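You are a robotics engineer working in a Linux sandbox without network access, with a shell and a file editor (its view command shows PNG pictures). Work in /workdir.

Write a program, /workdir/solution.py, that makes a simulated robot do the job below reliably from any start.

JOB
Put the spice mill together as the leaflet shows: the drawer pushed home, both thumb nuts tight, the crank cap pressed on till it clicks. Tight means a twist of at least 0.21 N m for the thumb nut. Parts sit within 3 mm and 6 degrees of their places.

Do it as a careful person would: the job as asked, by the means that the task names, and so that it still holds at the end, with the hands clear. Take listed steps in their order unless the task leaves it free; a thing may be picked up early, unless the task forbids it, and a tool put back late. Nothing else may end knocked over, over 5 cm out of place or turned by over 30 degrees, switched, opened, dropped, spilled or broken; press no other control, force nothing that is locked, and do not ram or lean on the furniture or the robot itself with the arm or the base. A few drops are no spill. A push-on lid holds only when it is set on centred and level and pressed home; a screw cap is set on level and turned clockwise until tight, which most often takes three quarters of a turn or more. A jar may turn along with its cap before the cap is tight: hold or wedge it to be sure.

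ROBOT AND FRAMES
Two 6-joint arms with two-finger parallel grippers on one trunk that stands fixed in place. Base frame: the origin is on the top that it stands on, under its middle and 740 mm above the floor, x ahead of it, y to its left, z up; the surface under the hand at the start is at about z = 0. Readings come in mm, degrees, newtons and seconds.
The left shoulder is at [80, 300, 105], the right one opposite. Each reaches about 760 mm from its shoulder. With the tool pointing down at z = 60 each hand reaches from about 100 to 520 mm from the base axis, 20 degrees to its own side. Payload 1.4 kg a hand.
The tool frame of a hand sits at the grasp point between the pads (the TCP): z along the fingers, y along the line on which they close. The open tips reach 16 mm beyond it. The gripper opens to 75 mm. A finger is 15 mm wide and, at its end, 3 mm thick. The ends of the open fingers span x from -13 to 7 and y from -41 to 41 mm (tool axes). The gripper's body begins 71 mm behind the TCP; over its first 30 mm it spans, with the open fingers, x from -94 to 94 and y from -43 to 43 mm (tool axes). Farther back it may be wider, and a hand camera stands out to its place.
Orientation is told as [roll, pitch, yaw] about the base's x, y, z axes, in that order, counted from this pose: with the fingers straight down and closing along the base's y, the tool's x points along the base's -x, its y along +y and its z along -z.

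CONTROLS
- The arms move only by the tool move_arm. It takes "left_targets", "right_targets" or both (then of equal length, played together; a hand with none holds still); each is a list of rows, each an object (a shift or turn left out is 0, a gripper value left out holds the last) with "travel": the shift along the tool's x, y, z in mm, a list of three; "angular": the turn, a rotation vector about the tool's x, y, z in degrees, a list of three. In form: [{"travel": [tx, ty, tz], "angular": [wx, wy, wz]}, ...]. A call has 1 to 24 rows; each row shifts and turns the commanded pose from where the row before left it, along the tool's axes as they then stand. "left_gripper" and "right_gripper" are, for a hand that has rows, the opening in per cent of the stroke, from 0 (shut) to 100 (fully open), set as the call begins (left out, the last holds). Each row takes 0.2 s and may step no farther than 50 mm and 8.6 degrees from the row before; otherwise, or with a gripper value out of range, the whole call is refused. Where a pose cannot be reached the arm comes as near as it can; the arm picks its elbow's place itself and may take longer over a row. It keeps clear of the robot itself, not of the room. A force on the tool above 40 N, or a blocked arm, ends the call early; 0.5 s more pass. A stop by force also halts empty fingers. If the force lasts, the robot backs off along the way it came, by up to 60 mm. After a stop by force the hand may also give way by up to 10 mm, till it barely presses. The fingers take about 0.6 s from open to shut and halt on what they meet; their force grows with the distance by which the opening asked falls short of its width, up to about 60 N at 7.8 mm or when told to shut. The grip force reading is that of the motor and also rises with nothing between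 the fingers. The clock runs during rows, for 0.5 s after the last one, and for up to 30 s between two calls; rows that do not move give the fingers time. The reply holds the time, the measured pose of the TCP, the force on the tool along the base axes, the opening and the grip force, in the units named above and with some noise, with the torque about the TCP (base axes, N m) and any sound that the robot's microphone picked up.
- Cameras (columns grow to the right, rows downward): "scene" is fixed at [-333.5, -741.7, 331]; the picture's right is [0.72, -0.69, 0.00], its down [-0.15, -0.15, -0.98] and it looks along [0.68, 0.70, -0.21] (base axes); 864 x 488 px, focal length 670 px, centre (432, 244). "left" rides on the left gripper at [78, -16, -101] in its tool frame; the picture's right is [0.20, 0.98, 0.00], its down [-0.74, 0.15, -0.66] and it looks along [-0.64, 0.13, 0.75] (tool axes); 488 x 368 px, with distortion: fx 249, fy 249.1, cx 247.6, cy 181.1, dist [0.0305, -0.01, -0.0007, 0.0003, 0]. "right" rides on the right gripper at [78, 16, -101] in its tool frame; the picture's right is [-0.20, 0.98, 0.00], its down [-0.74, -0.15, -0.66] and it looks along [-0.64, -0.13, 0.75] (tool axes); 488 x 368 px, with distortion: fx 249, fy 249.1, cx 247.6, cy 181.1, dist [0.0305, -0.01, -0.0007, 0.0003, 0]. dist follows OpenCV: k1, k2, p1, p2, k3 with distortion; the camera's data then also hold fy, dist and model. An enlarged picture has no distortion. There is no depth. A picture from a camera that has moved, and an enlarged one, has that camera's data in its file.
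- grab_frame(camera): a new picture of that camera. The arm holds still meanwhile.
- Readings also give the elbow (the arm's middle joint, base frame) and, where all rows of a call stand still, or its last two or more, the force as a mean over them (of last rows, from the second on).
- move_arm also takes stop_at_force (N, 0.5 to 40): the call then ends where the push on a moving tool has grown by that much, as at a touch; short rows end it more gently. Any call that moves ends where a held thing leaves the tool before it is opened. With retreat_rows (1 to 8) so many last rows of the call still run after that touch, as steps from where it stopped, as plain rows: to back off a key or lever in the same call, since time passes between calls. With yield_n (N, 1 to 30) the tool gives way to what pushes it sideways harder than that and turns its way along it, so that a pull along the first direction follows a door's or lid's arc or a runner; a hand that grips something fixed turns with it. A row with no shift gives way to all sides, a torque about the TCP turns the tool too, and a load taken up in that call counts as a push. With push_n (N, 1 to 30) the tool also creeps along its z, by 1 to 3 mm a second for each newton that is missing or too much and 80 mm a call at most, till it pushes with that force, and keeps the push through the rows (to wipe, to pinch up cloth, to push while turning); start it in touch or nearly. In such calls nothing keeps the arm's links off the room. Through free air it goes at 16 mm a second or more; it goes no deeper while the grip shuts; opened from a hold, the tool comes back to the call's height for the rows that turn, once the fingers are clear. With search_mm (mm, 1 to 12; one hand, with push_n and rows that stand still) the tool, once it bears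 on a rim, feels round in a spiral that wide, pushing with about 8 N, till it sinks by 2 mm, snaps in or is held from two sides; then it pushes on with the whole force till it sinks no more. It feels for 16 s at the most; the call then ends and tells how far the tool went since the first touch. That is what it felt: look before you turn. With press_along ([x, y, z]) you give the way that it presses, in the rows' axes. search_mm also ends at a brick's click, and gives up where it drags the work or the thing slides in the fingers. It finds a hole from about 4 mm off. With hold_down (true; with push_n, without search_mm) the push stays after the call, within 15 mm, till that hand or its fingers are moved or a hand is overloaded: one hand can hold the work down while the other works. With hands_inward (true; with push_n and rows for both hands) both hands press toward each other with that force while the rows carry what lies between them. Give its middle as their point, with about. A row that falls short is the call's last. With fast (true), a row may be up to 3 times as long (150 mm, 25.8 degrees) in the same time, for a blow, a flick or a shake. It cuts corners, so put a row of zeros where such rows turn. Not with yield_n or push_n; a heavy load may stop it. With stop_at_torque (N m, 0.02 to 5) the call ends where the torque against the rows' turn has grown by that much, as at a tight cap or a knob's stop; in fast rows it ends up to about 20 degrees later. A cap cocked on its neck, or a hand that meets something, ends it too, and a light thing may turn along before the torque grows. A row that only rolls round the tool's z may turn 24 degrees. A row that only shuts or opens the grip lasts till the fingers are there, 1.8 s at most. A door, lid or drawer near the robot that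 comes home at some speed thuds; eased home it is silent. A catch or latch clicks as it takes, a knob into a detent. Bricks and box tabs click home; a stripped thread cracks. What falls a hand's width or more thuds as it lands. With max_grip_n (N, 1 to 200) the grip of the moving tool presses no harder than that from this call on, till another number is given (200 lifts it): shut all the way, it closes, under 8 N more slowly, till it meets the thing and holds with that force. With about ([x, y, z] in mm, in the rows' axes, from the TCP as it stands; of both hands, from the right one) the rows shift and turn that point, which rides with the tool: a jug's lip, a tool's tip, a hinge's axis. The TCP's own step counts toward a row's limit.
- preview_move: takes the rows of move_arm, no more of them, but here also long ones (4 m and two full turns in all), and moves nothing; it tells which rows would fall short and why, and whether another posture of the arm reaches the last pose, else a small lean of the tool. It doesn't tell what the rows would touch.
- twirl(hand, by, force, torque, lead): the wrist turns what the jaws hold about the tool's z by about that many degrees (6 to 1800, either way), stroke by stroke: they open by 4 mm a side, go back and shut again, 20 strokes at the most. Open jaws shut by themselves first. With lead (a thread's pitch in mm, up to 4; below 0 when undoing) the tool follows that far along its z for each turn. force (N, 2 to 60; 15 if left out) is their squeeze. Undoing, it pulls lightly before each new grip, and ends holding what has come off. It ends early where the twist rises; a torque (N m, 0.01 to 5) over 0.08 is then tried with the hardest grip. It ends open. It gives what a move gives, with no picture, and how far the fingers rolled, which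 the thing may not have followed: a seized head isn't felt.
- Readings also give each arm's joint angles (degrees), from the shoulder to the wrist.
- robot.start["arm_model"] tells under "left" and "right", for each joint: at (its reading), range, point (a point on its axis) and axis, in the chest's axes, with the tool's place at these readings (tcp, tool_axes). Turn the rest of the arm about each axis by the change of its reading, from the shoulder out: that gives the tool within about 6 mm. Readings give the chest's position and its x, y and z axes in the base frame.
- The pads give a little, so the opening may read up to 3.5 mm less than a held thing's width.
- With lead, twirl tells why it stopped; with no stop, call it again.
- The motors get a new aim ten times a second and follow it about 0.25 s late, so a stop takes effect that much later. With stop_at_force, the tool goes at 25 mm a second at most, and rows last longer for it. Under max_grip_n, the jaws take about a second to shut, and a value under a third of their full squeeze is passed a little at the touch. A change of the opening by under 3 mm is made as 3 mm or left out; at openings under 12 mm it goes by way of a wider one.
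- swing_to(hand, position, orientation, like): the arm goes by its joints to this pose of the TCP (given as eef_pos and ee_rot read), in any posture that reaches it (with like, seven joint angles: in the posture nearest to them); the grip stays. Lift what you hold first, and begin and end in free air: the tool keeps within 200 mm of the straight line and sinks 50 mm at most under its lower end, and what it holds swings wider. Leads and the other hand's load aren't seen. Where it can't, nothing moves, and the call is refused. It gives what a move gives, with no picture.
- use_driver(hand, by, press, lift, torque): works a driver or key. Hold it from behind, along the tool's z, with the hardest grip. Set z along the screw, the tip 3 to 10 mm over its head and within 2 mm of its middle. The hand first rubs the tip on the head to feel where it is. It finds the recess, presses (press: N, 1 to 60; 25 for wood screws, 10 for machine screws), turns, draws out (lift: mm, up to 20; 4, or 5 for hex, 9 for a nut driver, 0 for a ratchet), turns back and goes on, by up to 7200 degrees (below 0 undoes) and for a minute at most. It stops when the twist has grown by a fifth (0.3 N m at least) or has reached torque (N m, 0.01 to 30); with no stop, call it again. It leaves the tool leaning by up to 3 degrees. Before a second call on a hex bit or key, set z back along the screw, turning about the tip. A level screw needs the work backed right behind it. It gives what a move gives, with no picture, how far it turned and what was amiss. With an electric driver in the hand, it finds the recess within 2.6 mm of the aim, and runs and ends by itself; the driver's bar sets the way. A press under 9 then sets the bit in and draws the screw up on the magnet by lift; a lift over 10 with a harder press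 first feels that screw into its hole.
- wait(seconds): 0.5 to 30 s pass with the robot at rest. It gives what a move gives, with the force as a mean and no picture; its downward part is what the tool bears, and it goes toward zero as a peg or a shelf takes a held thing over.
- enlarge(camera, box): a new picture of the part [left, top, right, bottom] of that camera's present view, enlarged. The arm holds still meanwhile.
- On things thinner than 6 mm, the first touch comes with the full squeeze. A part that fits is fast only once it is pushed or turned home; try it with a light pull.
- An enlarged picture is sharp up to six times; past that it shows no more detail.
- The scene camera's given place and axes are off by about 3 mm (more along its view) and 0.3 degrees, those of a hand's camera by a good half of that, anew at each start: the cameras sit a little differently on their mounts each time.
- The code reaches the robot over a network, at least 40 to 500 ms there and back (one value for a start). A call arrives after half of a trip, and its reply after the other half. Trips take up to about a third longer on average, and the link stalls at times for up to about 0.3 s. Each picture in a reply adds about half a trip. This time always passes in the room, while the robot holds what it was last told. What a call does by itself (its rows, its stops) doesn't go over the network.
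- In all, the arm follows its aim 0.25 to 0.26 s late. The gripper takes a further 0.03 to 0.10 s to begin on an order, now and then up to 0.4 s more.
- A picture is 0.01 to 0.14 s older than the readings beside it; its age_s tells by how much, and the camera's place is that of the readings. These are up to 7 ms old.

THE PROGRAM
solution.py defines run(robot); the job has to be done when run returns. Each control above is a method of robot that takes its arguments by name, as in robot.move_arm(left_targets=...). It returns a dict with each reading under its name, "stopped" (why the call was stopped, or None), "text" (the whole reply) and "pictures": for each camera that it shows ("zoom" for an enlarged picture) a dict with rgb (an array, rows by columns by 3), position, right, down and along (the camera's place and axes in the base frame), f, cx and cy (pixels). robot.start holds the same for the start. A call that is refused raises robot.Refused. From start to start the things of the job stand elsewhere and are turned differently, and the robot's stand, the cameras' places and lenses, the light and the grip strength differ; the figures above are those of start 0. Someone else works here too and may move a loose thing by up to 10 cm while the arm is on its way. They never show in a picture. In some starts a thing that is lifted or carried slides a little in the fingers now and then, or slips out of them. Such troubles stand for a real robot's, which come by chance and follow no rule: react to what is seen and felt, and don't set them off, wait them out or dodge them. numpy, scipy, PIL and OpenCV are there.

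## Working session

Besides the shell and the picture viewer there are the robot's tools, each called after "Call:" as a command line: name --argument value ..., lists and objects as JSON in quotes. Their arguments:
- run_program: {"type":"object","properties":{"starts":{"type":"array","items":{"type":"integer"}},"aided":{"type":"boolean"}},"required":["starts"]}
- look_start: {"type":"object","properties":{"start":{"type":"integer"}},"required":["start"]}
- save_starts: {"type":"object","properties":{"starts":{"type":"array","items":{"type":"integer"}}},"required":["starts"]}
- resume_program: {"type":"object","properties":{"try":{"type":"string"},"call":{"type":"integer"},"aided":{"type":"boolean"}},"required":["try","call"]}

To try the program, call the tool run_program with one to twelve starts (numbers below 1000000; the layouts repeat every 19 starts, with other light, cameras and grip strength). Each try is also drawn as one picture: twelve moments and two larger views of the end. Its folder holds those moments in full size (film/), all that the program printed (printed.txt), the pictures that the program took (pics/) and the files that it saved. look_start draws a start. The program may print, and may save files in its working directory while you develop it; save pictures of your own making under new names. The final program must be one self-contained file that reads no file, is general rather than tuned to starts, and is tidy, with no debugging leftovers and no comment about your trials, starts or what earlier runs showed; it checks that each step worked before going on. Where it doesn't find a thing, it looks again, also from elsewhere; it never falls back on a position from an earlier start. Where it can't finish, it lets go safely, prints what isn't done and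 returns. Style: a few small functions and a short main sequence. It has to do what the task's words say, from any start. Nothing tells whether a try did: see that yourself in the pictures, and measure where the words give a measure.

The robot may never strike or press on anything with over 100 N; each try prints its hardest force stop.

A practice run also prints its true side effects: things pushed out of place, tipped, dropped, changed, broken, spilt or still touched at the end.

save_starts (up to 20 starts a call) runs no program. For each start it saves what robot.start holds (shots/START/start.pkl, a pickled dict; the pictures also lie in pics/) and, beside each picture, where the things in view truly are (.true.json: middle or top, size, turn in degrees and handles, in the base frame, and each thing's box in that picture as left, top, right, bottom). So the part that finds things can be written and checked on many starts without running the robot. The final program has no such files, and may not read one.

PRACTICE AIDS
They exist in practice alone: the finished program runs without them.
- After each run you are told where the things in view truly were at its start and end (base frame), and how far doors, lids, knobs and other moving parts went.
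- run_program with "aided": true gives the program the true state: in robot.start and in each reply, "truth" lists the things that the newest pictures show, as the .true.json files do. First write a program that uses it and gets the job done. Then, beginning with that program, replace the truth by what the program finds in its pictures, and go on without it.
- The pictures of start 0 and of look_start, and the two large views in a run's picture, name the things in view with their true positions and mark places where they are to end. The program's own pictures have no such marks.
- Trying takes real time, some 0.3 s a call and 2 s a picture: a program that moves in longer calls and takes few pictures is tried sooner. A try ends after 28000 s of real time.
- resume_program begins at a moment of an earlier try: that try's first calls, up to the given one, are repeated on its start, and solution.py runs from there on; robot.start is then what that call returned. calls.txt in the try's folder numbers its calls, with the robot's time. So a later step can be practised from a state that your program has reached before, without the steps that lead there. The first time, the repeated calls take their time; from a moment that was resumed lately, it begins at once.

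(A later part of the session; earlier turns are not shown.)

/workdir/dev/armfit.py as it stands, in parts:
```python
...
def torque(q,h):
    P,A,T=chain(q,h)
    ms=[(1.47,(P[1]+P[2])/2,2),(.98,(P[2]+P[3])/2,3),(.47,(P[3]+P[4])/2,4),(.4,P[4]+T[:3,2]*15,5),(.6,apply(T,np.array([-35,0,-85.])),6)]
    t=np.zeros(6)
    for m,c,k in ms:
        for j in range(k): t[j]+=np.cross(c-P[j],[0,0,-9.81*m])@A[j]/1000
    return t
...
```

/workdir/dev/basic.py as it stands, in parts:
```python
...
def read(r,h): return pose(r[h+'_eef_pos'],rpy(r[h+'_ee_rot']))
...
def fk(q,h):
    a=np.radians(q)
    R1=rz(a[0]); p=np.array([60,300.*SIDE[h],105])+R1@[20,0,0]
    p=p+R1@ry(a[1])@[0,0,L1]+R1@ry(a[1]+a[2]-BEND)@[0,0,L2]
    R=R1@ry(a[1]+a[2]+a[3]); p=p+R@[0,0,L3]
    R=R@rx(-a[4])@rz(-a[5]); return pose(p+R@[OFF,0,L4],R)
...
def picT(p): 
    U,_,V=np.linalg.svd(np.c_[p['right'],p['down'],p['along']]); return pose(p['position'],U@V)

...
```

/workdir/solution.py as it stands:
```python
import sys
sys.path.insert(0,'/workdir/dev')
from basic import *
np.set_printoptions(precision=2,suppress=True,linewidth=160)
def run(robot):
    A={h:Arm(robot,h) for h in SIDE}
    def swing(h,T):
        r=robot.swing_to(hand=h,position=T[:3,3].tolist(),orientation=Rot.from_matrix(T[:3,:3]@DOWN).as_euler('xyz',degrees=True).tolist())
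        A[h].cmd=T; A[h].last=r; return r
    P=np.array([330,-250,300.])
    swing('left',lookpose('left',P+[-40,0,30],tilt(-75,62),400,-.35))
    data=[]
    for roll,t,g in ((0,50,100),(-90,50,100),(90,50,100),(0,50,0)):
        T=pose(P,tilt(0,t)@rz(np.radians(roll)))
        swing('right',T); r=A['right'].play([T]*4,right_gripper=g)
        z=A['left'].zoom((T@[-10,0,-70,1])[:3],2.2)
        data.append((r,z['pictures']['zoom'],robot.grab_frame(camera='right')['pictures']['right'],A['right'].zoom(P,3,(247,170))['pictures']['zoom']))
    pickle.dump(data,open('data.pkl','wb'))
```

View /tmp/a.png

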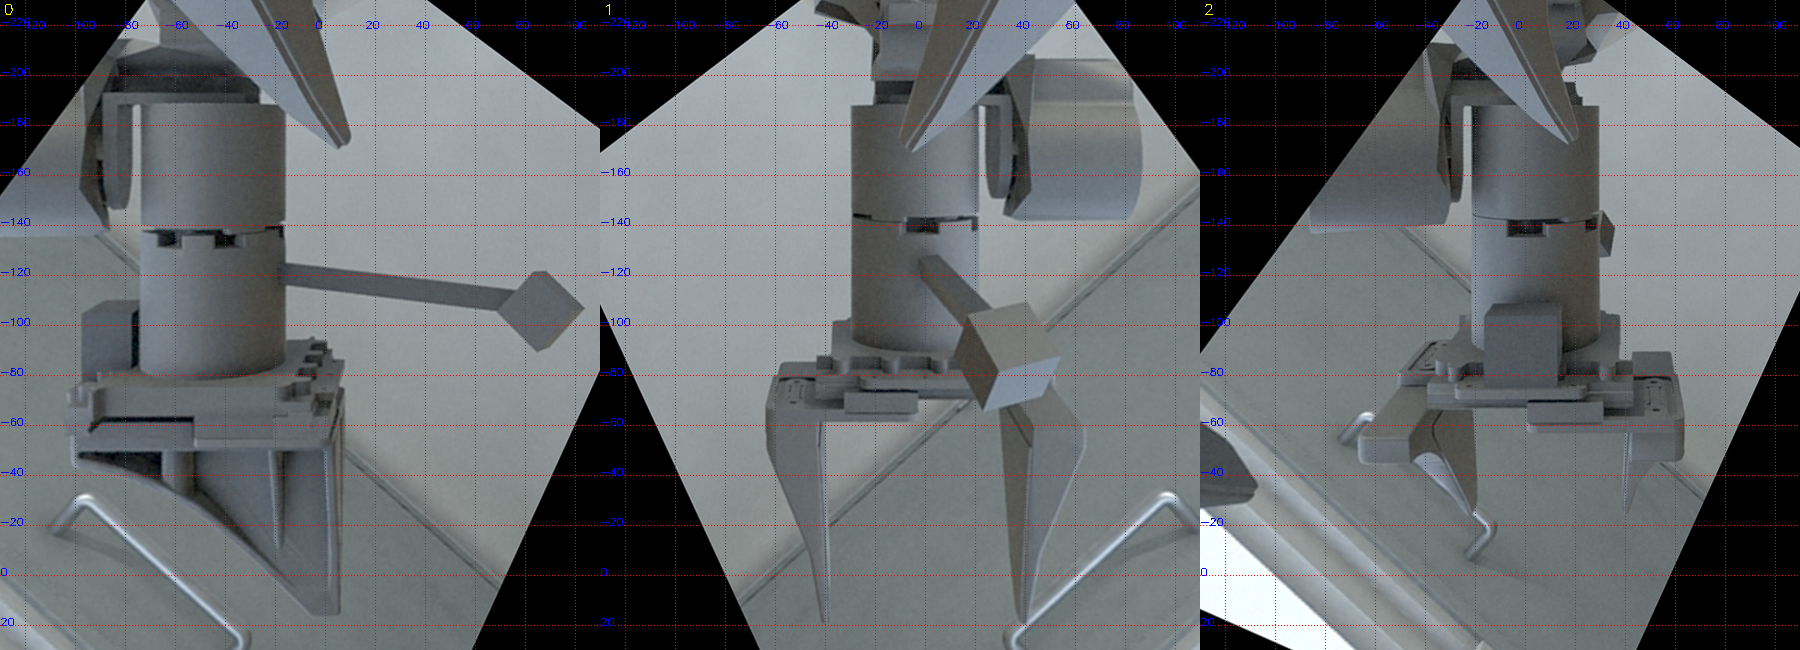

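```bash
mkdir -p /workdir/src; cd /workdir
cat > src/10_geometry.py <<'E'
"""Puts the spice mill together with two arms and their hand cameras.

The arms are calibrated on the mill body, the parts are found by fitting their models to picture
edges, and each part is then picked, measured in the hand, lined up, put in place and checked.
Units are mm and degrees; poses are 4 x 4 matrices in the base frame, often stacked in arrays.
"""
import cv2
import numpy as np
from scipy.optimize import least_squares
from scipy.spatial import ConvexHull
from scipy.spatial.transform import Rotation

X, Y, Z = 0, 1, 2
UP = np.array([0.0, 0.0, 1.0])
RANDOM = np.random.default_rng(0)


class Trouble(Exception):
    """An attempt did not work out; the step may be tried again."""


# ---------------------------------------------------------------- geometry

def shift(x=0.0, y=0.0, z=0.0):
    x, y, z = np.broadcast_arrays(x, y, z)
    pose = np.tile(np.eye(4), x.shape + (1, 1))
    pose[..., :3, 3] = np.stack([x, y, z], -1)
    return pose


def turn(axis, degrees):
    angle = np.radians(degrees)
    pose = np.tile(np.eye(4), np.shape(angle) + (1, 1))
    i, j = (axis + 1) % 3, (axis + 2) % 3
    pose[..., i, i] = pose[..., j, j] = np.cos(angle)
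    pose[..., j, i], pose[..., i, j] = np.sin(angle), -np.sin(angle)
    return pose


def twist(motion, centre=(0, 0, 0)):
    """The pose that turns about centre by the rotation vector motion[3:] and shifts by motion[:3]."""
    pose = np.eye(4)
    pose[:3, :3] = Rotation.from_rotvec(motion[3:], degrees=True).as_matrix()
    pose[:3, 3] = np.add(motion[:3], centre) - pose[:3, :3] @ centre
    return pose


def untwist(pose):
    rotation = Rotation.from_matrix(pose[..., :3, :3]).as_rotvec(degrees=True)
    return np.concatenate([pose[..., :3, 3], rotation], -1)


def inverse(pose):
    out = np.array(pose)
    out[..., :3, :3] = np.swapaxes(pose[..., :3, :3], -1, -2)
    out[..., :3, 3:] = -out[..., :3, :3] @ pose[..., :3, 3:]
    return out


def apply(pose, points):
    points = np.asarray(points, float)
    if points.ndim == 1:
        return pose[..., :3, :3] @ points + pose[..., :3, 3]
    return points @ np.swapaxes(pose[..., :3, :3], -1, -2) + pose[..., None, :3, 3]


def length(vectors):
    return np.linalg.norm(vectors, axis=-1)


def unit(vectors):
    return vectors / (length(vectors)[..., None] + 1e-12)


def angle_between(a, b):
    return np.degrees(np.arccos(np.clip((unit(a) * unit(b)).sum(-1), -1, 1)))


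def swing(a, b, centre=(0, 0, 0)):
    """The least turn about centre that takes direction a to direction b."""
    return twist(np.r_[0, 0, 0, unit(np.cross(a, b) + 1e-9) * angle_between(a, b)], centre)


def combine(*stacks):
    """All products of one pose from each stack."""
    poses = np.eye(4)[None]
    for stack in stacks:
        poses = (poses[:, None] @ np.reshape(stack, (-1, 4, 4))[None]).reshape(-1, 4, 4)
    return poses


def box(x0, x1, y0, y1, z0, z1):
    return np.array([(x, y, z) for x in (x0, x1) for y in (y0, y1) for z in (z0, z1)], float)


def lathe(*profile, x=0.0, y=0.0):
    """Corners of a convex turned piece, from pairs of radius and height."""
    angles = np.radians(np.arange(0, 360, 10))
    return np.concatenate([np.c_[x + r * np.cos(angles), y + r * np.sin(angles), np.full(36, z)]
                           for r, z in profile])


def cylinder(radius, z0, z1, x=0.0, y=0.0):
    return lathe((radius, z0), (radius, z1), x=x, y=y)


class Shape:
    """Convex pieces less convex bores, with points along the edges that a camera may see."""

    def __init__(self, pieces, bores=(), step=1.5):
        self.pieces = list(pieces)
        hulls = [ConvexHull(corners) for corners in [*pieces, *bores]]
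        planes = [np.unique(hull.equations.round(6) + 0.0, axis=0) for hull in hulls]
        self.solids, self.bores = planes[:len(pieces)], planes[len(pieces):]
        corners = np.concatenate(self.pieces)
        self.low, self.high = corners.min(0), corners.max(0)
        self.middle, self.size = (self.low + self.high) / 2, length(self.high - self.low)
        rows = np.concatenate([self.edge_rows(hull, i >= len(pieces), step) for i, hull in enumerate(hulls)])
        rows = rows[abs(self.distance(rows[:, :3])) < 0.05]
        self.points, self.tangents, self.face_a, self.face_b = np.split(rows[:, :12], 4, axis=1)
        self.in_bore, self.sharp = rows[:, 12] > 0, (self.face_a * self.face_b).sum(1) < 0.85

    @staticmethod
    def edge_rows(hull, is_bore, step):
        rows, normals = [], hull.equations[:, :3]
        for i, neighbours in enumerate(hull.neighbors):
            for corner, j in enumerate(neighbours):
                if i < j and normals[i] @ normals[j] < (0.85 if is_bore else 0.99999):
                    a, b = hull.points[np.delete(hull.simplices[i], corner)]
                    count = max(1, round(length(b - a) / step))
                    rest = np.r_[unit(b - a), normals[i], normals[j], is_bore]
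                    along = (np.arange(count)[:, None] + 0.5) / count
                    rows.append(np.c_[a + (b - a) * along, np.tile(rest, (count, 1))])
        return np.concatenate(rows)

    def distance(self, points):
        def outside(planes):
            return (points @ planes[:, :3].T + planes[:, 3]).max(1)
        distance = np.min([outside(planes) for planes in self.solids], 0)
        for planes in self.bores:
            distance = np.maximum(distance, -outside(planes))
        return distance

    def hides(self, eye, points, grow=-0.12):
        """Which of the points the shape hides from the eye."""
        def span(planes, grow):
            rate = (points - eye) @ planes[:, :3].T + 1e-12
            meet = -(planes[:, :3] @ eye + planes[:, 3] - grow) / rate
            return np.where(rate < 0, meet, 0).max(1).clip(0), np.where(rate > 0, meet, 1).min(1).clip(None, 1)
        gaps = [span(planes, -grow) for planes in self.bores]
        hidden = np.zeros(len(points), bool)
        for planes in self.solids:
            enter, leave = span(planes, grow)
            for gap_start, gap_end in gaps + gaps:
                enter = np.where((gap_start <= enter) & (gap_end > enter), gap_end, enter)
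            hidden |= enter < leave
        return hidden

    def outline(self, eye, most=700):
        """Indices of the edge points that show as lines from the eye."""
        front_a, front_b = (((eye - self.points) * face).sum(1) > 0 for face in (self.face_a, self.face_b))
        index = np.flatnonzero(self.in_bore | (front_a != front_b) | (self.sharp & front_a))
        index = index[np.linspace(0, len(index) - 1, min(most, len(index))).astype(int)]
        return index[~self.hides(eye, self.points[index])]

    def cloud(self, spacing):
        """Points spread over the edges, for collision tests."""
        return self.points[np.unique((self.points / spacing).round(), axis=0, return_index=True)[1]]


class Body:
    """A shape at a pose."""

    def __init__(self, shape, pose):
        self.shape, self.pose = shape, pose

    @property
    def middle(self):
        return apply(self.pose, self.shape.middle)

    def distance(self, points, within=60.0):
        """Distance of the points from the body, exact only when it is less than within."""
        local = apply(inverse(self.pose), points)
        distance = np.maximum(self.shape.low - local, local - self.shape.high).max(-1)
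        near = distance < within
        if near.any():
            distance[near] = self.shape.distance(local[near])
        return distance

    def hides(self, eye, points, grow=-0.12):
        back = inverse(self.pose)
        rays = unit(points - eye)
        near = length(np.cross(self.middle - eye, rays)) < self.shape.size / 2 + abs(grow)
        if near.any():
            near[near] = self.shape.hides(apply(back, eye), apply(back, points[near]), grow)
        return near
E
cat > src/20_models.py <<'E'


# ---------------------------------------------------------------- models

ROD_Y, ROD_TOP, DECK, BOARD_TOP = 48.0, 175.0, 72.0, 12.0

MILL = Shape(
    [box(-54.9, 54.9, -65.9, 65.9, 62.2, DECK), box(-94.4, 60.9, -71.4, 71.4, 3.2, 11.3),
     box(-51.4, 51.4, 30.5, 61.7, 11.3, 62.2), box(-51.4, 51.4, -61.7, -30.5, 11.3, 62.2),
     box(-50.75, -36.6, -35.2, 35.2, 71, DECK + 0.04),
     *(cylinder(2.75, DECK, ROD_TOP - 0.3, y=y) for y in (ROD_Y, -ROD_Y))],
    [cylinder(7.05, 62.2, DECK), *(cylinder(2.6, 62.2, DECK, x=x) for x in (15.5, -15.5))], step=2)
BOARD = Shape([box(-145, 145, -120, 120, 2, BOARD_TOP)], step=4)
BACKDROP = Shape([np.array([(x + 0.5 * z, y, z) for x in (140, 400) for y in (-600, 600) for z in (0, 330)])], step=99)

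FINGER_PIECES = [
    np.array([(x, y, z) for z, x0, thick in ((16, -6, 2.2), (-10, -30, 7)) for x in (x0, 6) for y in (0, thick)]),
    np.array([(x, y, z) for z, x0, thick in ((-10, -30, 7), (-33, -60, 18), (-50, -98, 25), (-80, -98, 25))
              for x in (x0, 6) for y in (0, thick)])]
FINGERS = [Shape([corners * (1, side, 1) for corners in FINGER_PIECES]) for side in (1, -1)]
PALM = Shape([box(-98, 7, -43, 43, -90, -57)], step=5)
E
cat > src/30_vision.py <<'E'


# ---------------------------------------------------------------- pictures

def camera_pose(picture):
    left, _, right = np.linalg.svd(np.c_[picture["right"], picture["down"], picture["along"]])
    pose = shift(*picture["position"])
    pose[:3, :3] = left @ right
    return pose


class View:
    """A picture without distortion, the pose of its camera, and the hand that blocks part of it."""

    def __init__(self, picture, pose, blockers=()):
        self.pose, self.blockers, self.rgb = pose, list(blockers), picture["rgb"]
        self.focal = np.array([picture["f"], picture.get("fy", picture["f"])])
        self.centre = np.array([picture["cx"], picture["cy"]]) - 0.5
        self.size = np.array(self.rgb.shape[1::-1])
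        if "dist" in picture:
            matrix = np.c_[np.diag(self.focal), self.centre].tolist() + [[0, 0, 1]]
            self.rgb = cv2.undistort(self.rgb, np.array(matrix, float), np.array(picture["dist"], float))
        tone = np.log(cv2.GaussianBlur(self.rgb.astype(np.float32), (0, 0), 0.9) + 25)
        self.slopes = [cv2.Scharr(tone, -1, *order) / 32 for order in ((1, 0), (0, 1))]

    @property
    def eye(self):
        return self.pose[:3, 3]

    def project(self, points):
        local = (points - self.eye) @ self.pose[:3, :3]
        return local[..., :2] / local[..., 2:].clip(1) * self.focal + self.centre

    def rays(self, pixels):
        flat = (pixels - self.centre) / self.focal
        return np.concatenate([flat, np.ones_like(flat[..., :1])], -1) @ self.pose[:3, :3].T

    def holds(self, pixels, border=3):
        return ((pixels > border) & (pixels < self.size - 1 - border)).all(-1)

    def sees(self, points, others=()):
        """Which points lie in the picture and are hidden neither by the hand nor by the others."""
        seen = self.holds(self.project(points))
        for body, grow in [(body, 0.8) for body in self.blockers] + [(body, -0.12) for body in others]:
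            if seen.any():
                seen[seen] = ~body.hides(self.eye, points[seen], grow)
        return seen

    def edges(self, shape, pose, others=(), most=700):
        """Indices of the shape's edge points that this view shows."""
        index = shape.outline(apply(inverse(pose), self.eye), most)
        return index[self.sees(apply(pose, shape.points[index]), others)]

    def lines(self, shape, pose, index):
        """Pixels of these edge points and the directions across their edges."""
        points = apply(pose, shape.points[index])
        pixels = self.project(points)
        along = unit(self.project(points + 0.1 * shape.tangents[index] @ pose[:3, :3].T) - pixels)
        return pixels, along[:, ::-1] * (-1, 1)

    def contrast(self, pixels, across):
        """How much the colour changes across, and not along, each edge at each of its pixels."""
        gx, gy = (cv2.remap(slope, pixels.astype(np.float32), None, cv2.INTER_LINEAR) for slope in self.slopes)
        nx, ny = across.astype(np.float32).T[:, :, None, None]
        return length(gx * nx + gy * ny) - 0.7 * length(gy * nx - gx * ny)

    def snap(self, pixels, across, reach):
        """The nearest clear edge for each pixel, with a weight."""
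        steps = np.arange(-int(2 * reach + 2), int(2 * reach + 2) + 1)
        profile = self.contrast(pixels[:, None] + steps[:, None] * across[:, None], across)
        before, here, after = profile[:, :-2], profile[:, 1:-1], profile[:, 2:]
        strength = saturate(here) * ((here > before) & (here >= after) & (here > 0.008))
        best = np.arange(len(pixels)), (strength * np.exp(-0.5 * (steps[1:-1] / reach) ** 2)).argmax(1)
        bend = np.minimum(before[best] - 2 * here[best] + after[best], -1e-9)
        offset = steps[1:-1][best[1]] + np.clip(0.5 * (before[best] - after[best]) / bend, -1, 1)
        return pixels + offset[:, None] * across, strength[best]


def saturate(contrast):
    contrast = contrast.clip(0)
    return contrast / (contrast + 0.03)


class Fit:
    """Moves bodies, as one, till their edges lie on those in the views.

    It gives the motion, a score from 0 to 1 and the information matrix of the motion about centre.
    spread is the expected size of the motion, and reaches are the search widths in pixels.
    """

    def __init__(self, views, bodies, centre, spread, reaches, others=()):
        prior = np.diag(1 / np.square(spread, dtype=float))
        found, self.score, self.information = np.zeros(6), 0.0, prior
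        for reach in reaches:
            moved = [Body(body.shape, twist(found, centre) @ body.pose) for body in bodies]
            rows = [self.measure(view, body, [b for b in [*moved, *others] if b is not body], centre, reach)
                    for view in views for body in moved]
            rows = np.concatenate(rows)
            if len(rows) < 12:
                break
            slope, miss, strength = rows[:, :6], rows[:, 6], rows[:, 7]
            for _ in range(4):
                weight = strength / (1 + (miss / (0.6 * reach)) ** 2) ** 2 / 4
                self.information = slope.T @ (slope * weight[:, None]) + prior
                step = -np.linalg.solve(self.information, slope.T @ (weight * miss) + prior @ found)
                found, miss = found + step, miss + slope @ step
            self.score = np.mean(strength * np.exp(-0.5 * miss ** 2))
        self.motion = twist(found, centre)

    @staticmethod
    def measure(view, body, others, centre, reach):
        index = view.edges(body.shape, body.pose, others)
        if not len(index):
            return np.zeros((0, 8))
        points = apply(body.pose, body.shape.points[index])
        pixels, across = view.lines(body.shape, body.pose, index)
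        targets, strength = view.snap(pixels, across, reach)
        slope = np.stack([((view.project(points + d) - pixels) * across).sum(1) for d in np.eye(3) / 100], 1) * 100
        return np.c_[slope, np.radians(np.cross(points - centre, slope)), ((pixels - targets) * across).sum(1), strength]


def slide(view, bodies, reach, others=()):
    """The best score, and its turn about the eye, when the bodies' edges are slid over the picture."""
    lines = [view.lines(body.shape, body.pose, view.edges(
        body.shape, body.pose, [b for b in [*bodies, *others] if b is not body], 400)) for body in bodies]
    pixels, across = (np.concatenate(column) for column in zip(*lines))
    if len(pixels) < 12:
        return 0.0, np.eye(4)
    steps = np.arange(-reach, reach + 1)
    offsets = np.stack(np.meshgrid(steps, steps), -1).reshape(-1, 2)
    scores = saturate(view.contrast(pixels[:, None] + offsets, across)).mean(0)
    scores = cv2.GaussianBlur(scores.reshape(len(steps), -1), (0, 0), 1).ravel()
    middle = pixels.mean(0)
    return scores.max(), swing(view.rays(middle), view.rays(middle + offsets[scores.argmax()]), view.eye)
E
cat > src/40_arm.py <<'E'


# ---------------------------------------------------------------- arms

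DOWN = turn(Y, 180)
UPPER_ARM, FOREARM, ELBOW_BEND, WRIST = 264.0, 252.24, 13.76, 74.0
FLANGE_TO_TCP = shift(44.0, 0, 166.1)
LIMITS = np.array([(-140, 140), (-60, 116), (30, 173), (-87, 87), (-87, 87), (-117, 117)], float)
REST = np.array([0.0, -35, 105, 55, 0, 0])
STROKE = 75.0


def frames(joints):
    """Frames of shoulder, elbow, wrist, flange and tool, from the foot of the arm."""
    q = np.moveaxis(joints, -1, 0)
    shoulder = turn(Z, q[0]) @ shift(20, 0, 105)
    elbow = shoulder @ turn(Y, q[1]) @ shift(z=UPPER_ARM)
    wrist = elbow @ turn(Y, q[2] - ELBOW_BEND) @ shift(z=FOREARM)
    flange = wrist @ turn(Y, q[3] + ELBOW_BEND) @ shift(z=WRIST)
    return shoulder, elbow, wrist, flange, flange @ turn(X, -q[4]) @ turn(Z, -q[5]) @ FLANGE_TO_TCP


def joints_for(tool):
    """The joint angles for a tool pose given from the foot of the arm; nan where there are none."""
    x, y, z = np.moveaxis((tool @ inverse(FLANGE_TO_TCP))[..., :3, 3], -1, 0)
    heading = np.degrees(np.arctan2(y, x))
    axes = turn(Z, -heading) @ tool
    pitch = np.arctan2(axes[..., 0, 2], axes[..., 2, 2]) % (2 * np.pi)
    out, up = np.hypot(x, y) - 20 - WRIST * np.sin(pitch), z - 105 - WRIST * np.cos(pitch)
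    cosine = (out ** 2 + up ** 2 - UPPER_ARM ** 2 - FOREARM ** 2) / (2 * UPPER_ARM * FOREARM)
    bend = np.arccos(np.where(abs(cosine) < 1, cosine, np.nan))
    lean = np.arctan2(out, up) - np.arctan2(FOREARM * np.sin(bend), UPPER_ARM + FOREARM * cosine)
    rest = np.stack([lean, bend, pitch - lean - bend, np.arcsin(axes[..., 1, 2].clip(-1, 1)),
                     -np.arctan2(axes[..., 1, 0], axes[..., 1, 1])], -1)
    return np.concatenate([heading[..., None], np.degrees(rest) + (0, ELBOW_BEND, -ELBOW_BEND, 0, 0)], -1)


def leeway(joints):
    """Degrees to the nearest joint limit; negative out of reach."""
    return np.nan_to_num(np.minimum(joints - LIMITS[:, 0], LIMITS[:, 1] - joints).min(-1), nan=-99)


def sag(joints):
    """How far the links bend beyond the motors under their weight."""
    q = np.radians(np.moveaxis(joints, -1, 0))
    pitch = q[1] + q[2] + q[3]
    hand = 1.44 * np.sin(pitch)
    forearm = hand + 4.85 * np.sin(q[1] + q[2] - np.radians(ELBOW_BEND))
    sideways = np.sin(q[4]) * np.cos(pitch)
    return np.stack([0 * hand, 0.04 * (forearm + 8.2 * np.sin(q[1])), 0.07 * forearm, 0.2 * hand,
                     0.2 * sideways + 0.12 * np.tanh(10 * sideways), 0 * hand], -1)


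class Arm:
    """One arm: its readings, its calibration, its hand camera and its plain moves."""

    ERROR_SIZES = np.r_[10, 10, 4, 1, 1, 0.1, [2.0] * 6, [1.0] * 3, [0.15] * 3]

    def __init__(self, robot, name):
        self.robot, self.name = robot, name
        self.foot = shift(60, 300 if name == "left" else -300, 0)
        self.errors, self.sightings = np.zeros(18), []
        self.held, self.opening = None, STROKE
        self.note(robot.start)
        self.aim = self.motors
        self.mount = inverse(self.foot @ frames(self.motors)[-1]) @ camera_pose(robot.start["pictures"][name])

    def note(self, reply):
        pose = shift(*reply[self.name + "_eef_pos"])
        pose[:3, :3] = Rotation.from_euler("xyz", reply[self.name + "_ee_rot"], degrees=True).as_matrix()
        self.motors = joints_for(inverse(self.foot) @ pose @ DOWN)
        self.gap, self.reply = reply[self.name + "_finger_gap"], reply

    @property
    def joints(self):
        """The motor angles less the play of the first joint."""
        return self.motors - (0.15 * np.tanh(10 * (self.aim[0] - self.motors[0])), 0, 0, 0, 0, 0)

    def links(self, joints, errors=None):
        errors = self.errors if errors is None else errors
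        *links, tool = (self.foot @ twist(errors[:6]) @ f for f in frames(joints + errors[6:12] + sag(joints)))
        return *links, tool @ twist(errors[12:])

    @property
    def tool(self):
        return self.links(self.joints)[-1]

    def solve(self, tool):
        joints = joints_for(inverse(self.foot @ twist(self.errors[:6])) @ tool @ inverse(twist(self.errors[12:])))
        joints = joints - self.errors[6:12]
        return joints - sag(joints)

    def learn(self, camera):
        """Refits the arm's errors with one more measured pose of its camera."""
        self.sightings.append((self.joints, camera @ inverse(self.mount)))
        joints, tools = (np.array(column) for column in zip(*self.sightings[:8], *self.sightings[8:][-30:]))

        def misses(errors):
            miss = untwist(inverse(self.links(joints, errors)[-1]) @ tools) / (0.6, 0.6, 0.6, 0.12, 0.12, 0.12)
            return np.r_[miss.ravel(), errors / self.ERROR_SIZES]
        self.errors = least_squares(misses, self.errors, loss="soft_l1", f_scale=2, max_nfev=20).x

    def hand(self, tool):
        """The fingers and the palm as bodies."""
        fingers = [Body(shape, tool @ shift(y=side * self.gap / 2)) for shape, side in zip(FINGERS, (1, -1))]
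        return fingers + [Body(PALM, tool)]

    def picture(self, target=None, radius=0.0):
        """A view from the hand camera: the whole picture, or the part round a target, enlarged."""
        camera = self.tool @ self.mount
        if target is None:
            picture = self.robot.grab_frame(camera=self.name)["pictures"][self.name]
        else:
            lens = self.robot.start["pictures"][self.name]
            size, (x, y, depth) = np.array(lens["rgb"].shape[1::-1]), apply(inverse(camera), target)
            half = size / 2 * np.clip(2 * lens["f"] * radius / max(depth, 1) / size[1], 1 / 6, 0.95)
            middle = np.clip(np.array([x, y]) / max(depth, 1) * lens["f"] + (lens["cx"], lens["cy"]), half, size - half)
            corners = [int(value) for value in np.r_[middle - half, middle + half]]
            picture = self.robot.enlarge(camera=self.name, box=corners)["pictures"]["zoom"]
        return View(picture, camera, self.hand(self.tool))

    def play(self, path, opening=None):
        """Commands the joint angles of the path, one per row, after setting the opening (mm)."""
        poses = frames(np.array([self.aim, *path]))[-1]
        steps = untwist(inverse(poses[:-1]) @ poses[1:])
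        rows = [{"travel": step[:3].tolist(), "angular": step[3:].tolist()} for step in steps]
        for first in range(0, len(rows), 24):
            orders = {self.name + "_targets": rows[first:first + 24]}
            if opening is not None and first == 0:
                self.opening = float(np.clip(opening, 0, STROKE))
                orders[self.name + "_gripper"] = 100 * self.opening / STROKE
            reply = self.robot.move_arm(**orders)
            self.note(reply)
            self.aim = np.array(path[:first + 24][-1])
            if reply["stopped"] or "out of reach" in reply["text"]:
                self.aim = self.motors
                raise Trouble(f"the {self.name} arm stopped: {reply['stopped'] or 'out of reach'}")

    def glide(self, *waypoints, pace=1.0):
        """Goes through the waypoints on straight lines in joint space."""
        path = [self.aim]
        for goal in waypoints:
            line = np.linspace(path[-1], goal, 41)
            poses = frames(line)[-1]
            steps = untwist(inverse(poses[:-1]) @ poses[1:])
            rows = 40 * max(length(steps[:, :3]).max() / 45, length(steps[:, 3:]).max() / 8) / pace
            path += list(np.linspace(path[-1], goal, int(rows) + 2)[1:])
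        self.play(path[1:])

    def grip(self, opening):
        self.play([self.aim] * 3, opening)
E
cat > src/50_cell.py <<'E'


# ---------------------------------------------------------------- keeping clear

def finger_cloud():
    tip, root = (Shape([corners], step=2) for corners in FINGER_PIECES)
    ribs = [np.linspace((6, y, z), (x0, y, z), int((6 - x0) / 6) + 2)
            for z, x0, thick in ((8, -13, 3.7), (0, -21, 5.2), (-20, -43, 12), (-35, -64, 19)) for y in (0, thick)]
    return np.concatenate([tip.cloud(4), root.cloud(8), *ribs])


FINGER_CLOUD = finger_cloud()
PALM_CLOUD = np.concatenate([box(x, x, -40, 40, -87, -60)[:4] * (1, k, 1)
                             for x in np.linspace(-95, 4, 12) for k in (0.1, 0.3, 0.55, 0.8, 1)])


def hand_spheres(arm, gap):
    """Centres in the tool frame and radii, safety margins included, that cover the hand."""
    fingers = np.concatenate([(FINGER_CLOUD + (0, gap / 2, 0)) * (1, side, 1) for side in (1, -1)])
    camera = apply(arm.mount, (0, 0, -10))
    groups = [(fingers, 1.0 + (16 - fingers[:, 2]) * 0.03), (PALM_CLOUD, 6), (camera[None], 23),
              (np.linspace((-16, 0, -121), camera, 10), 10), (np.linspace((-44, 0, -105), (-44, 0, -180), 4), 37),
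              (np.array([(-85.0, 0, -100)]), 24)]
    return (np.concatenate([centres for centres, _ in groups]),
            np.concatenate([np.broadcast_to(radius, len(centres)) for centres, radius in groups]))


def link_spheres(links):
    """Centres and radii that cover base, upper arm, forearm and wrist."""
    shoulder, elbow, wrist, flange, _ = links
    spots = [(shoulder, (-20, 0, -60), 50), (shoulder, (0, 0, 0), 50),
             *((elbow, (0, 0, z), 40) for z in (-220, -176, -132, -88, -44)), (elbow, (0, 0, 0), 50),
             *((wrist, (x, 0, z), 38) for x, z in ((-52, -215), (-44, -175), (-33, -130), (-22, -85), (-11, -42))),
             (wrist, (0, 0, 0), 45), (flange, (-66, 0, 0), 46)]
    return np.stack([apply(frame, spot) for frame, spot, _ in spots], -2), np.array([r for *_, r in spots], float)


MAST = np.array([(0, 0, 20), (0, 0, 70), *((-0.35 * z, 0, 100 + z) for z in range(0, 500, 50))], float)


def sphere_gaps(a, a_radii, b, b_radii):
    return (length(a[..., :, None, :] - b[..., None, :, :]) - a_radii[:, None] - b_radii).min((-1, -2))


class Cell:
    """Both arms and all that is known to stand round them."""

    def __init__(self, robot):
        self.robot = robot
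        self.arms = [Arm(robot, name) for name in ("left", "right")]
        self.mill, self.fixtures, self.parts = None, [], []

    def other(self, arm):
        return self.arms[arm is self.arms[0]]

    def bodies(self, *without):
        held = [arm.held[0] for arm in self.arms if arm.held]
        return [body for body in [self.mill, *self.fixtures, *self.parts]
                if body and body.pose is not None and body not in [*without, *held]]

    def bulk(self, arm):
        """Spheres that roughly cover an arm where it now stands."""
        links = arm.links(arm.joints)
        centres, radii = link_spheres(links)
        hand = [(-44, 0, -170), (-44, 0, -100), (-20, 0, -30), (10, 0, -110), apply(arm.mount, (0, 0, -10))]
        return np.r_[centres, apply(links[-1], hand)], np.r_[radii, 40, 75, 60, 25, 25]

    def clearance(self, arm, joints, gap, bodies, load=None, alone=False, enough=12.0):
        """The room, up to enough mm, that the arm has at each row of joints; negative on a collision."""
        room = np.full(len(joints), -99.0)
        within = leeway(joints) >= 0
        if not within.any():
            return room
        links = arm.links(joints[within])
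        centres, radii = hand_spheres(arm, gap)
        if load is not None:
            centres, radii = np.r_[centres, load], np.r_[radii, np.full(len(load), 2.0)]
        hand, (limbs, limb_radii) = apply(links[-1], centres), link_spheres(links)
        coarse = (radii > 15) | (np.arange(len(radii)) % 12 == 0)
        least = sphere_gaps(hand[:, coarse], radii[coarse] + 6, limbs[:, :10], limb_radii[:10])
        outer, outer_radii = np.concatenate([hand[:, coarse], limbs[:, 2:]], 1), np.r_[radii[coarse], limb_radii[2:]]
        least = np.minimum(least, sphere_gaps(outer, outer_radii, MAST, np.full(len(MAST), 65.0)))
        if not alone:
            least = np.minimum(least, sphere_gaps(outer, outer_radii + 15, *self.bulk(self.other(arm))))
        points, radii = np.concatenate([hand, limbs[:, 4:]], 1), np.r_[radii, limb_radii[4:] + 5]
        least = np.minimum(least, (points[..., 2] - radii).min(1))
        for body in bodies:
            near = (least > 0) & (length(links[-1][:, :3, 3] - body.middle) < body.shape.size / 2 + 420)
            if near.any():
                least[near] = np.minimum(least[near], (body.distance(points[near], radii + enough) - radii).min(1))
        room[within] = least.clip(None, enough)
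        return room

    def route(self, arm, goal):
        """Waypoints from the arm's aim to the goal that keep clear of everything."""
        bodies = self.bodies()
        load = apply(arm.held[1], arm.held[0].shape.cloud(6)) if arm.held else None

        def room(joints):
            return self.clearance(arm, joints, arm.gap, bodies, load)

        def is_clear(*waypoints):
            path = np.concatenate([np.linspace(a, b, int(abs(b - a).max() / 2) + 2)
                                   for a, b in zip(waypoints, waypoints[1:])])
            tools = frames(path)[-1][:, :3, 3]
            needed = np.minimum(np.minimum(ends[0] - 1 + length(tools - tools[0]) / 12,
                                           ends[1] - 1 + length(tools - tools[-1]) / 12), 9)
            return all((room(path[k::4]) >= needed[k::4]).all() for k in range(min(4, len(path))))

        start = arm.aim
        ends = room(np.array([start, goal]).clip(*LIMITS.T)).clip(None, 3)
        if is_clear(start.clip(*LIMITS.T), goal):
            return [goal]
        tucked = [np.r_[end[0], REST[1:4], end[4:]] for end in (start, goal)]
        mix = RANDOM.random((300, 1))
        vias = start * mix + goal * (1 - mix) + RANDOM.normal(size=(300, 6)) * 14 - (0, 14, 6, 0, 0, 0)
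        vias = vias[room(vias) > 11]
        vias = vias[np.argsort(abs(vias - start).max(1) + abs(vias - goal).max(1))]
        raised = [end - (0, 12, 4, 4, 0, 0) for end in (start, goal)]
        for waypoints in [*([via] for via in vias[:30:2]), raised, tucked, [raised[0], *tucked, raised[1]],
                          *([raised[0], via, raised[1]] for via in vias[:40]), *([via] for via in vias[30:])]:
            if is_clear(start.clip(*LIMITS.T), *waypoints, goal):
                return [*waypoints, goal]
        raise Trouble(f"the {arm.name} arm finds no clear way")

    def travel(self, arm, goal):
        arm.glide(*self.route(arm, goal), pace=0.7 if arm.held else 1.0)

    def viewpoints(self, arm, target, distances, count=1500):
        """Joint angles and camera poses that have the target in the free part of the picture."""
        spread = RANDOM.uniform(-1, 1, (7, count))
        tools = turn(Z, 180 * spread[0]) @ turn(Y, 65 * abs(spread[1])) @ DOWN @ turn(Z, 180 * spread[2])
        sight = unit(np.c_[0.2 * spread[3], -0.38 + 0.1 * spread[4], np.ones(count)])
        spots = apply(arm.mount, sight * np.interp(spread[5], (-1, 1), distances)[:, None])
        tools[:, :3, 3] = target - (tools[:, :3, :3] @ spots[..., None])[..., 0]
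        joints = arm.solve(tools)
        within = leeway(joints) > 3
        return joints[within], tools[within] @ arm.mount

    def look_from(self, arm, target, distances, merit, without=(), spare=8.0):
        """Takes the arm to the clear viewpoint that has the most merit(directions to the eye)."""
        joints, cameras = self.viewpoints(arm, target, distances, 6000)
        eyes = cameras[:, :3, 3]
        order = np.argsort(abs(joints - arm.aim).max(1) / 250 - merit(unit(eyes - target)))
        for batch in np.array_split(order, len(order) // 40 + 1)[:12]:
            for i in batch[self.clearance(arm, joints[batch], arm.gap, self.bodies(), enough=spare + 1) > spare]:
                if self.in_sight(arm, joints[i], eyes[i], target, without):
                    try:
                        route = self.route(arm, joints[i])
                    except Trouble:
                        continue
                    return arm.glide(*route)
        raise Trouble(f"the {arm.name} arm finds no place to look from")

    def in_sight(self, arm, joints, eye, target, without):
        ray = np.linspace(eye, target, 30)
        limbs, radii = link_spheres(arm.links(joints))
        others, other_radii = self.bulk(self.other(arm))
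        if sphere_gaps(ray, np.full(30, 8.0), np.r_[limbs[:12], others[:17]], np.r_[radii[:12], other_radii[:17]]) < 0:
            return False
        return not any(body.hides(eye, target[None], 3.0)[0] and body.distance(target[None])[0] > 3
                       for body in self.bodies(*without))
E
cat > dev/build.py <<'E'
import glob,sys
src=''.join(open(f).read() for f in sorted(glob.glob('/workdir/src/*.py')))
open('/workdir/dev/lib.py','w').write(src)
if len(sys.argv)>1:
    extra='' if sys.argv[1]=='final' else '\n\n'+open(sys.argv[1]).read()
    open('/workdir/solution.py','w').write(src+extra)
print(src.count('\n'),'lines')
E
python3 dev/build.py; cat > /tmp/t.py <<'E'
import sys,time,pickle; sys.path.insert(0,'dev')
t=time.time()
from lib import *
print(time.time()-t, len(FINGER_CLOUD), len(PALM_CLOUD))
import basic
q=np.array([10,20,80,50,30,40.]); print(abs(shift(60,300,0)@frames(q)[-1]-basic.fk(q,'left')).max(), joints_for(frames(q)[-1]))
import armfit
for q in ([10,20,80,50,30,40.],[0,-30,120,40,-30,0.]): print(armfit.torque(np.array(q),'left')*[0,.04,.07,.2,.35,0], sag(np.array(q)))
class R: start=pickle.load(open('shots/3/start.pkl','rb'))
c=Cell(R); a=c.arms[0]; c.mill=Body(MILL,shift(387,-40,0)); c.fixtures=[Body(BACKDROP,c.mill.pose)]
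t=time.time(); j,cam=c.viewpoints(a,np.array([387,-40,80]),(220,350),6000); print(len(j),time.time()-t)
t=time.time(); r=c.clearance(a,j,75,c.bodies()); print((r>0).mean(),time.time()-t)
print(c.clearance(a,np.array([[50,-57,134,85,-24,-40.],[0,-59,139,67,21,37],[51,-39,134,84,-15,69],[18,-38,139,43,10,23],[11,-34,130,77,5,54],REST]),75,[]), frames(REST)[-1][:3,3])
t=time.time(); print(c.route(a,j[r>5][0]),time.time()-t)
E
python3 /tmp/t.py
```

```text
664 lines
1.4711289405822754 246 240
0.0034466609215257904 [10. 20. 80. 50. 30. 40.]
[ 0.    0.33  0.38  0.13 -0.07  0.  ] [ 0.    0.33  0.39  0.14 -0.21  0.  ]
[ 0.    0.06  0.4   0.2   0.06 -0.  ] [0.   0.07 0.41 0.22 0.18 0.  ]
742 0.012979507446289062
0.9743935309973046 0.4290022850036621
[-15.98   5.09  -6.61  12.     8.72  12.  ] [249.72   0.   287.67]
[array([-60.14, -29.28, 141.87,  14.92,  23.47,  90.85])] 0.027806997299194336
```

```bash
cd /workdir; ls; ls dev src runs; wc -l src/*.py dev/*.py
```

```text
dev
pics
runs
shots
solution.py
src
start0
tt.py
dev:
__pycache__
armdata.pkl
armfit.py
armfit2.py
armfit3.py
basic.py
build.py
cal0.py
lib.py
metro.py
mill0.py
millfit.pkl
view.py
vis0.py

runs:
002_start3
003_start0
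004_start14
004_start3
005_start11
005_start8
006_start3
007_start14
008_start14

src:
10_geometry.py
20_models.py
30_vision.py
40_arm.py
50_cell.py
  196 src/10_geometry.py
   21 src/20_models.py
  134 src/30_vision.py
  151 src/40_arm.py
  162 src/50_cell.py
   40 dev/armfit.py
   24 dev/armfit2.py
   21 dev/armfit3.py
   91 dev/basic.py
    7 dev/build.py
   10 dev/cal0.py
  664 dev/lib.py
   32 dev/metro.py
    7 dev/mill0.py
   11 dev/view.py
  118 dev/vis0.py
 1689 total
```

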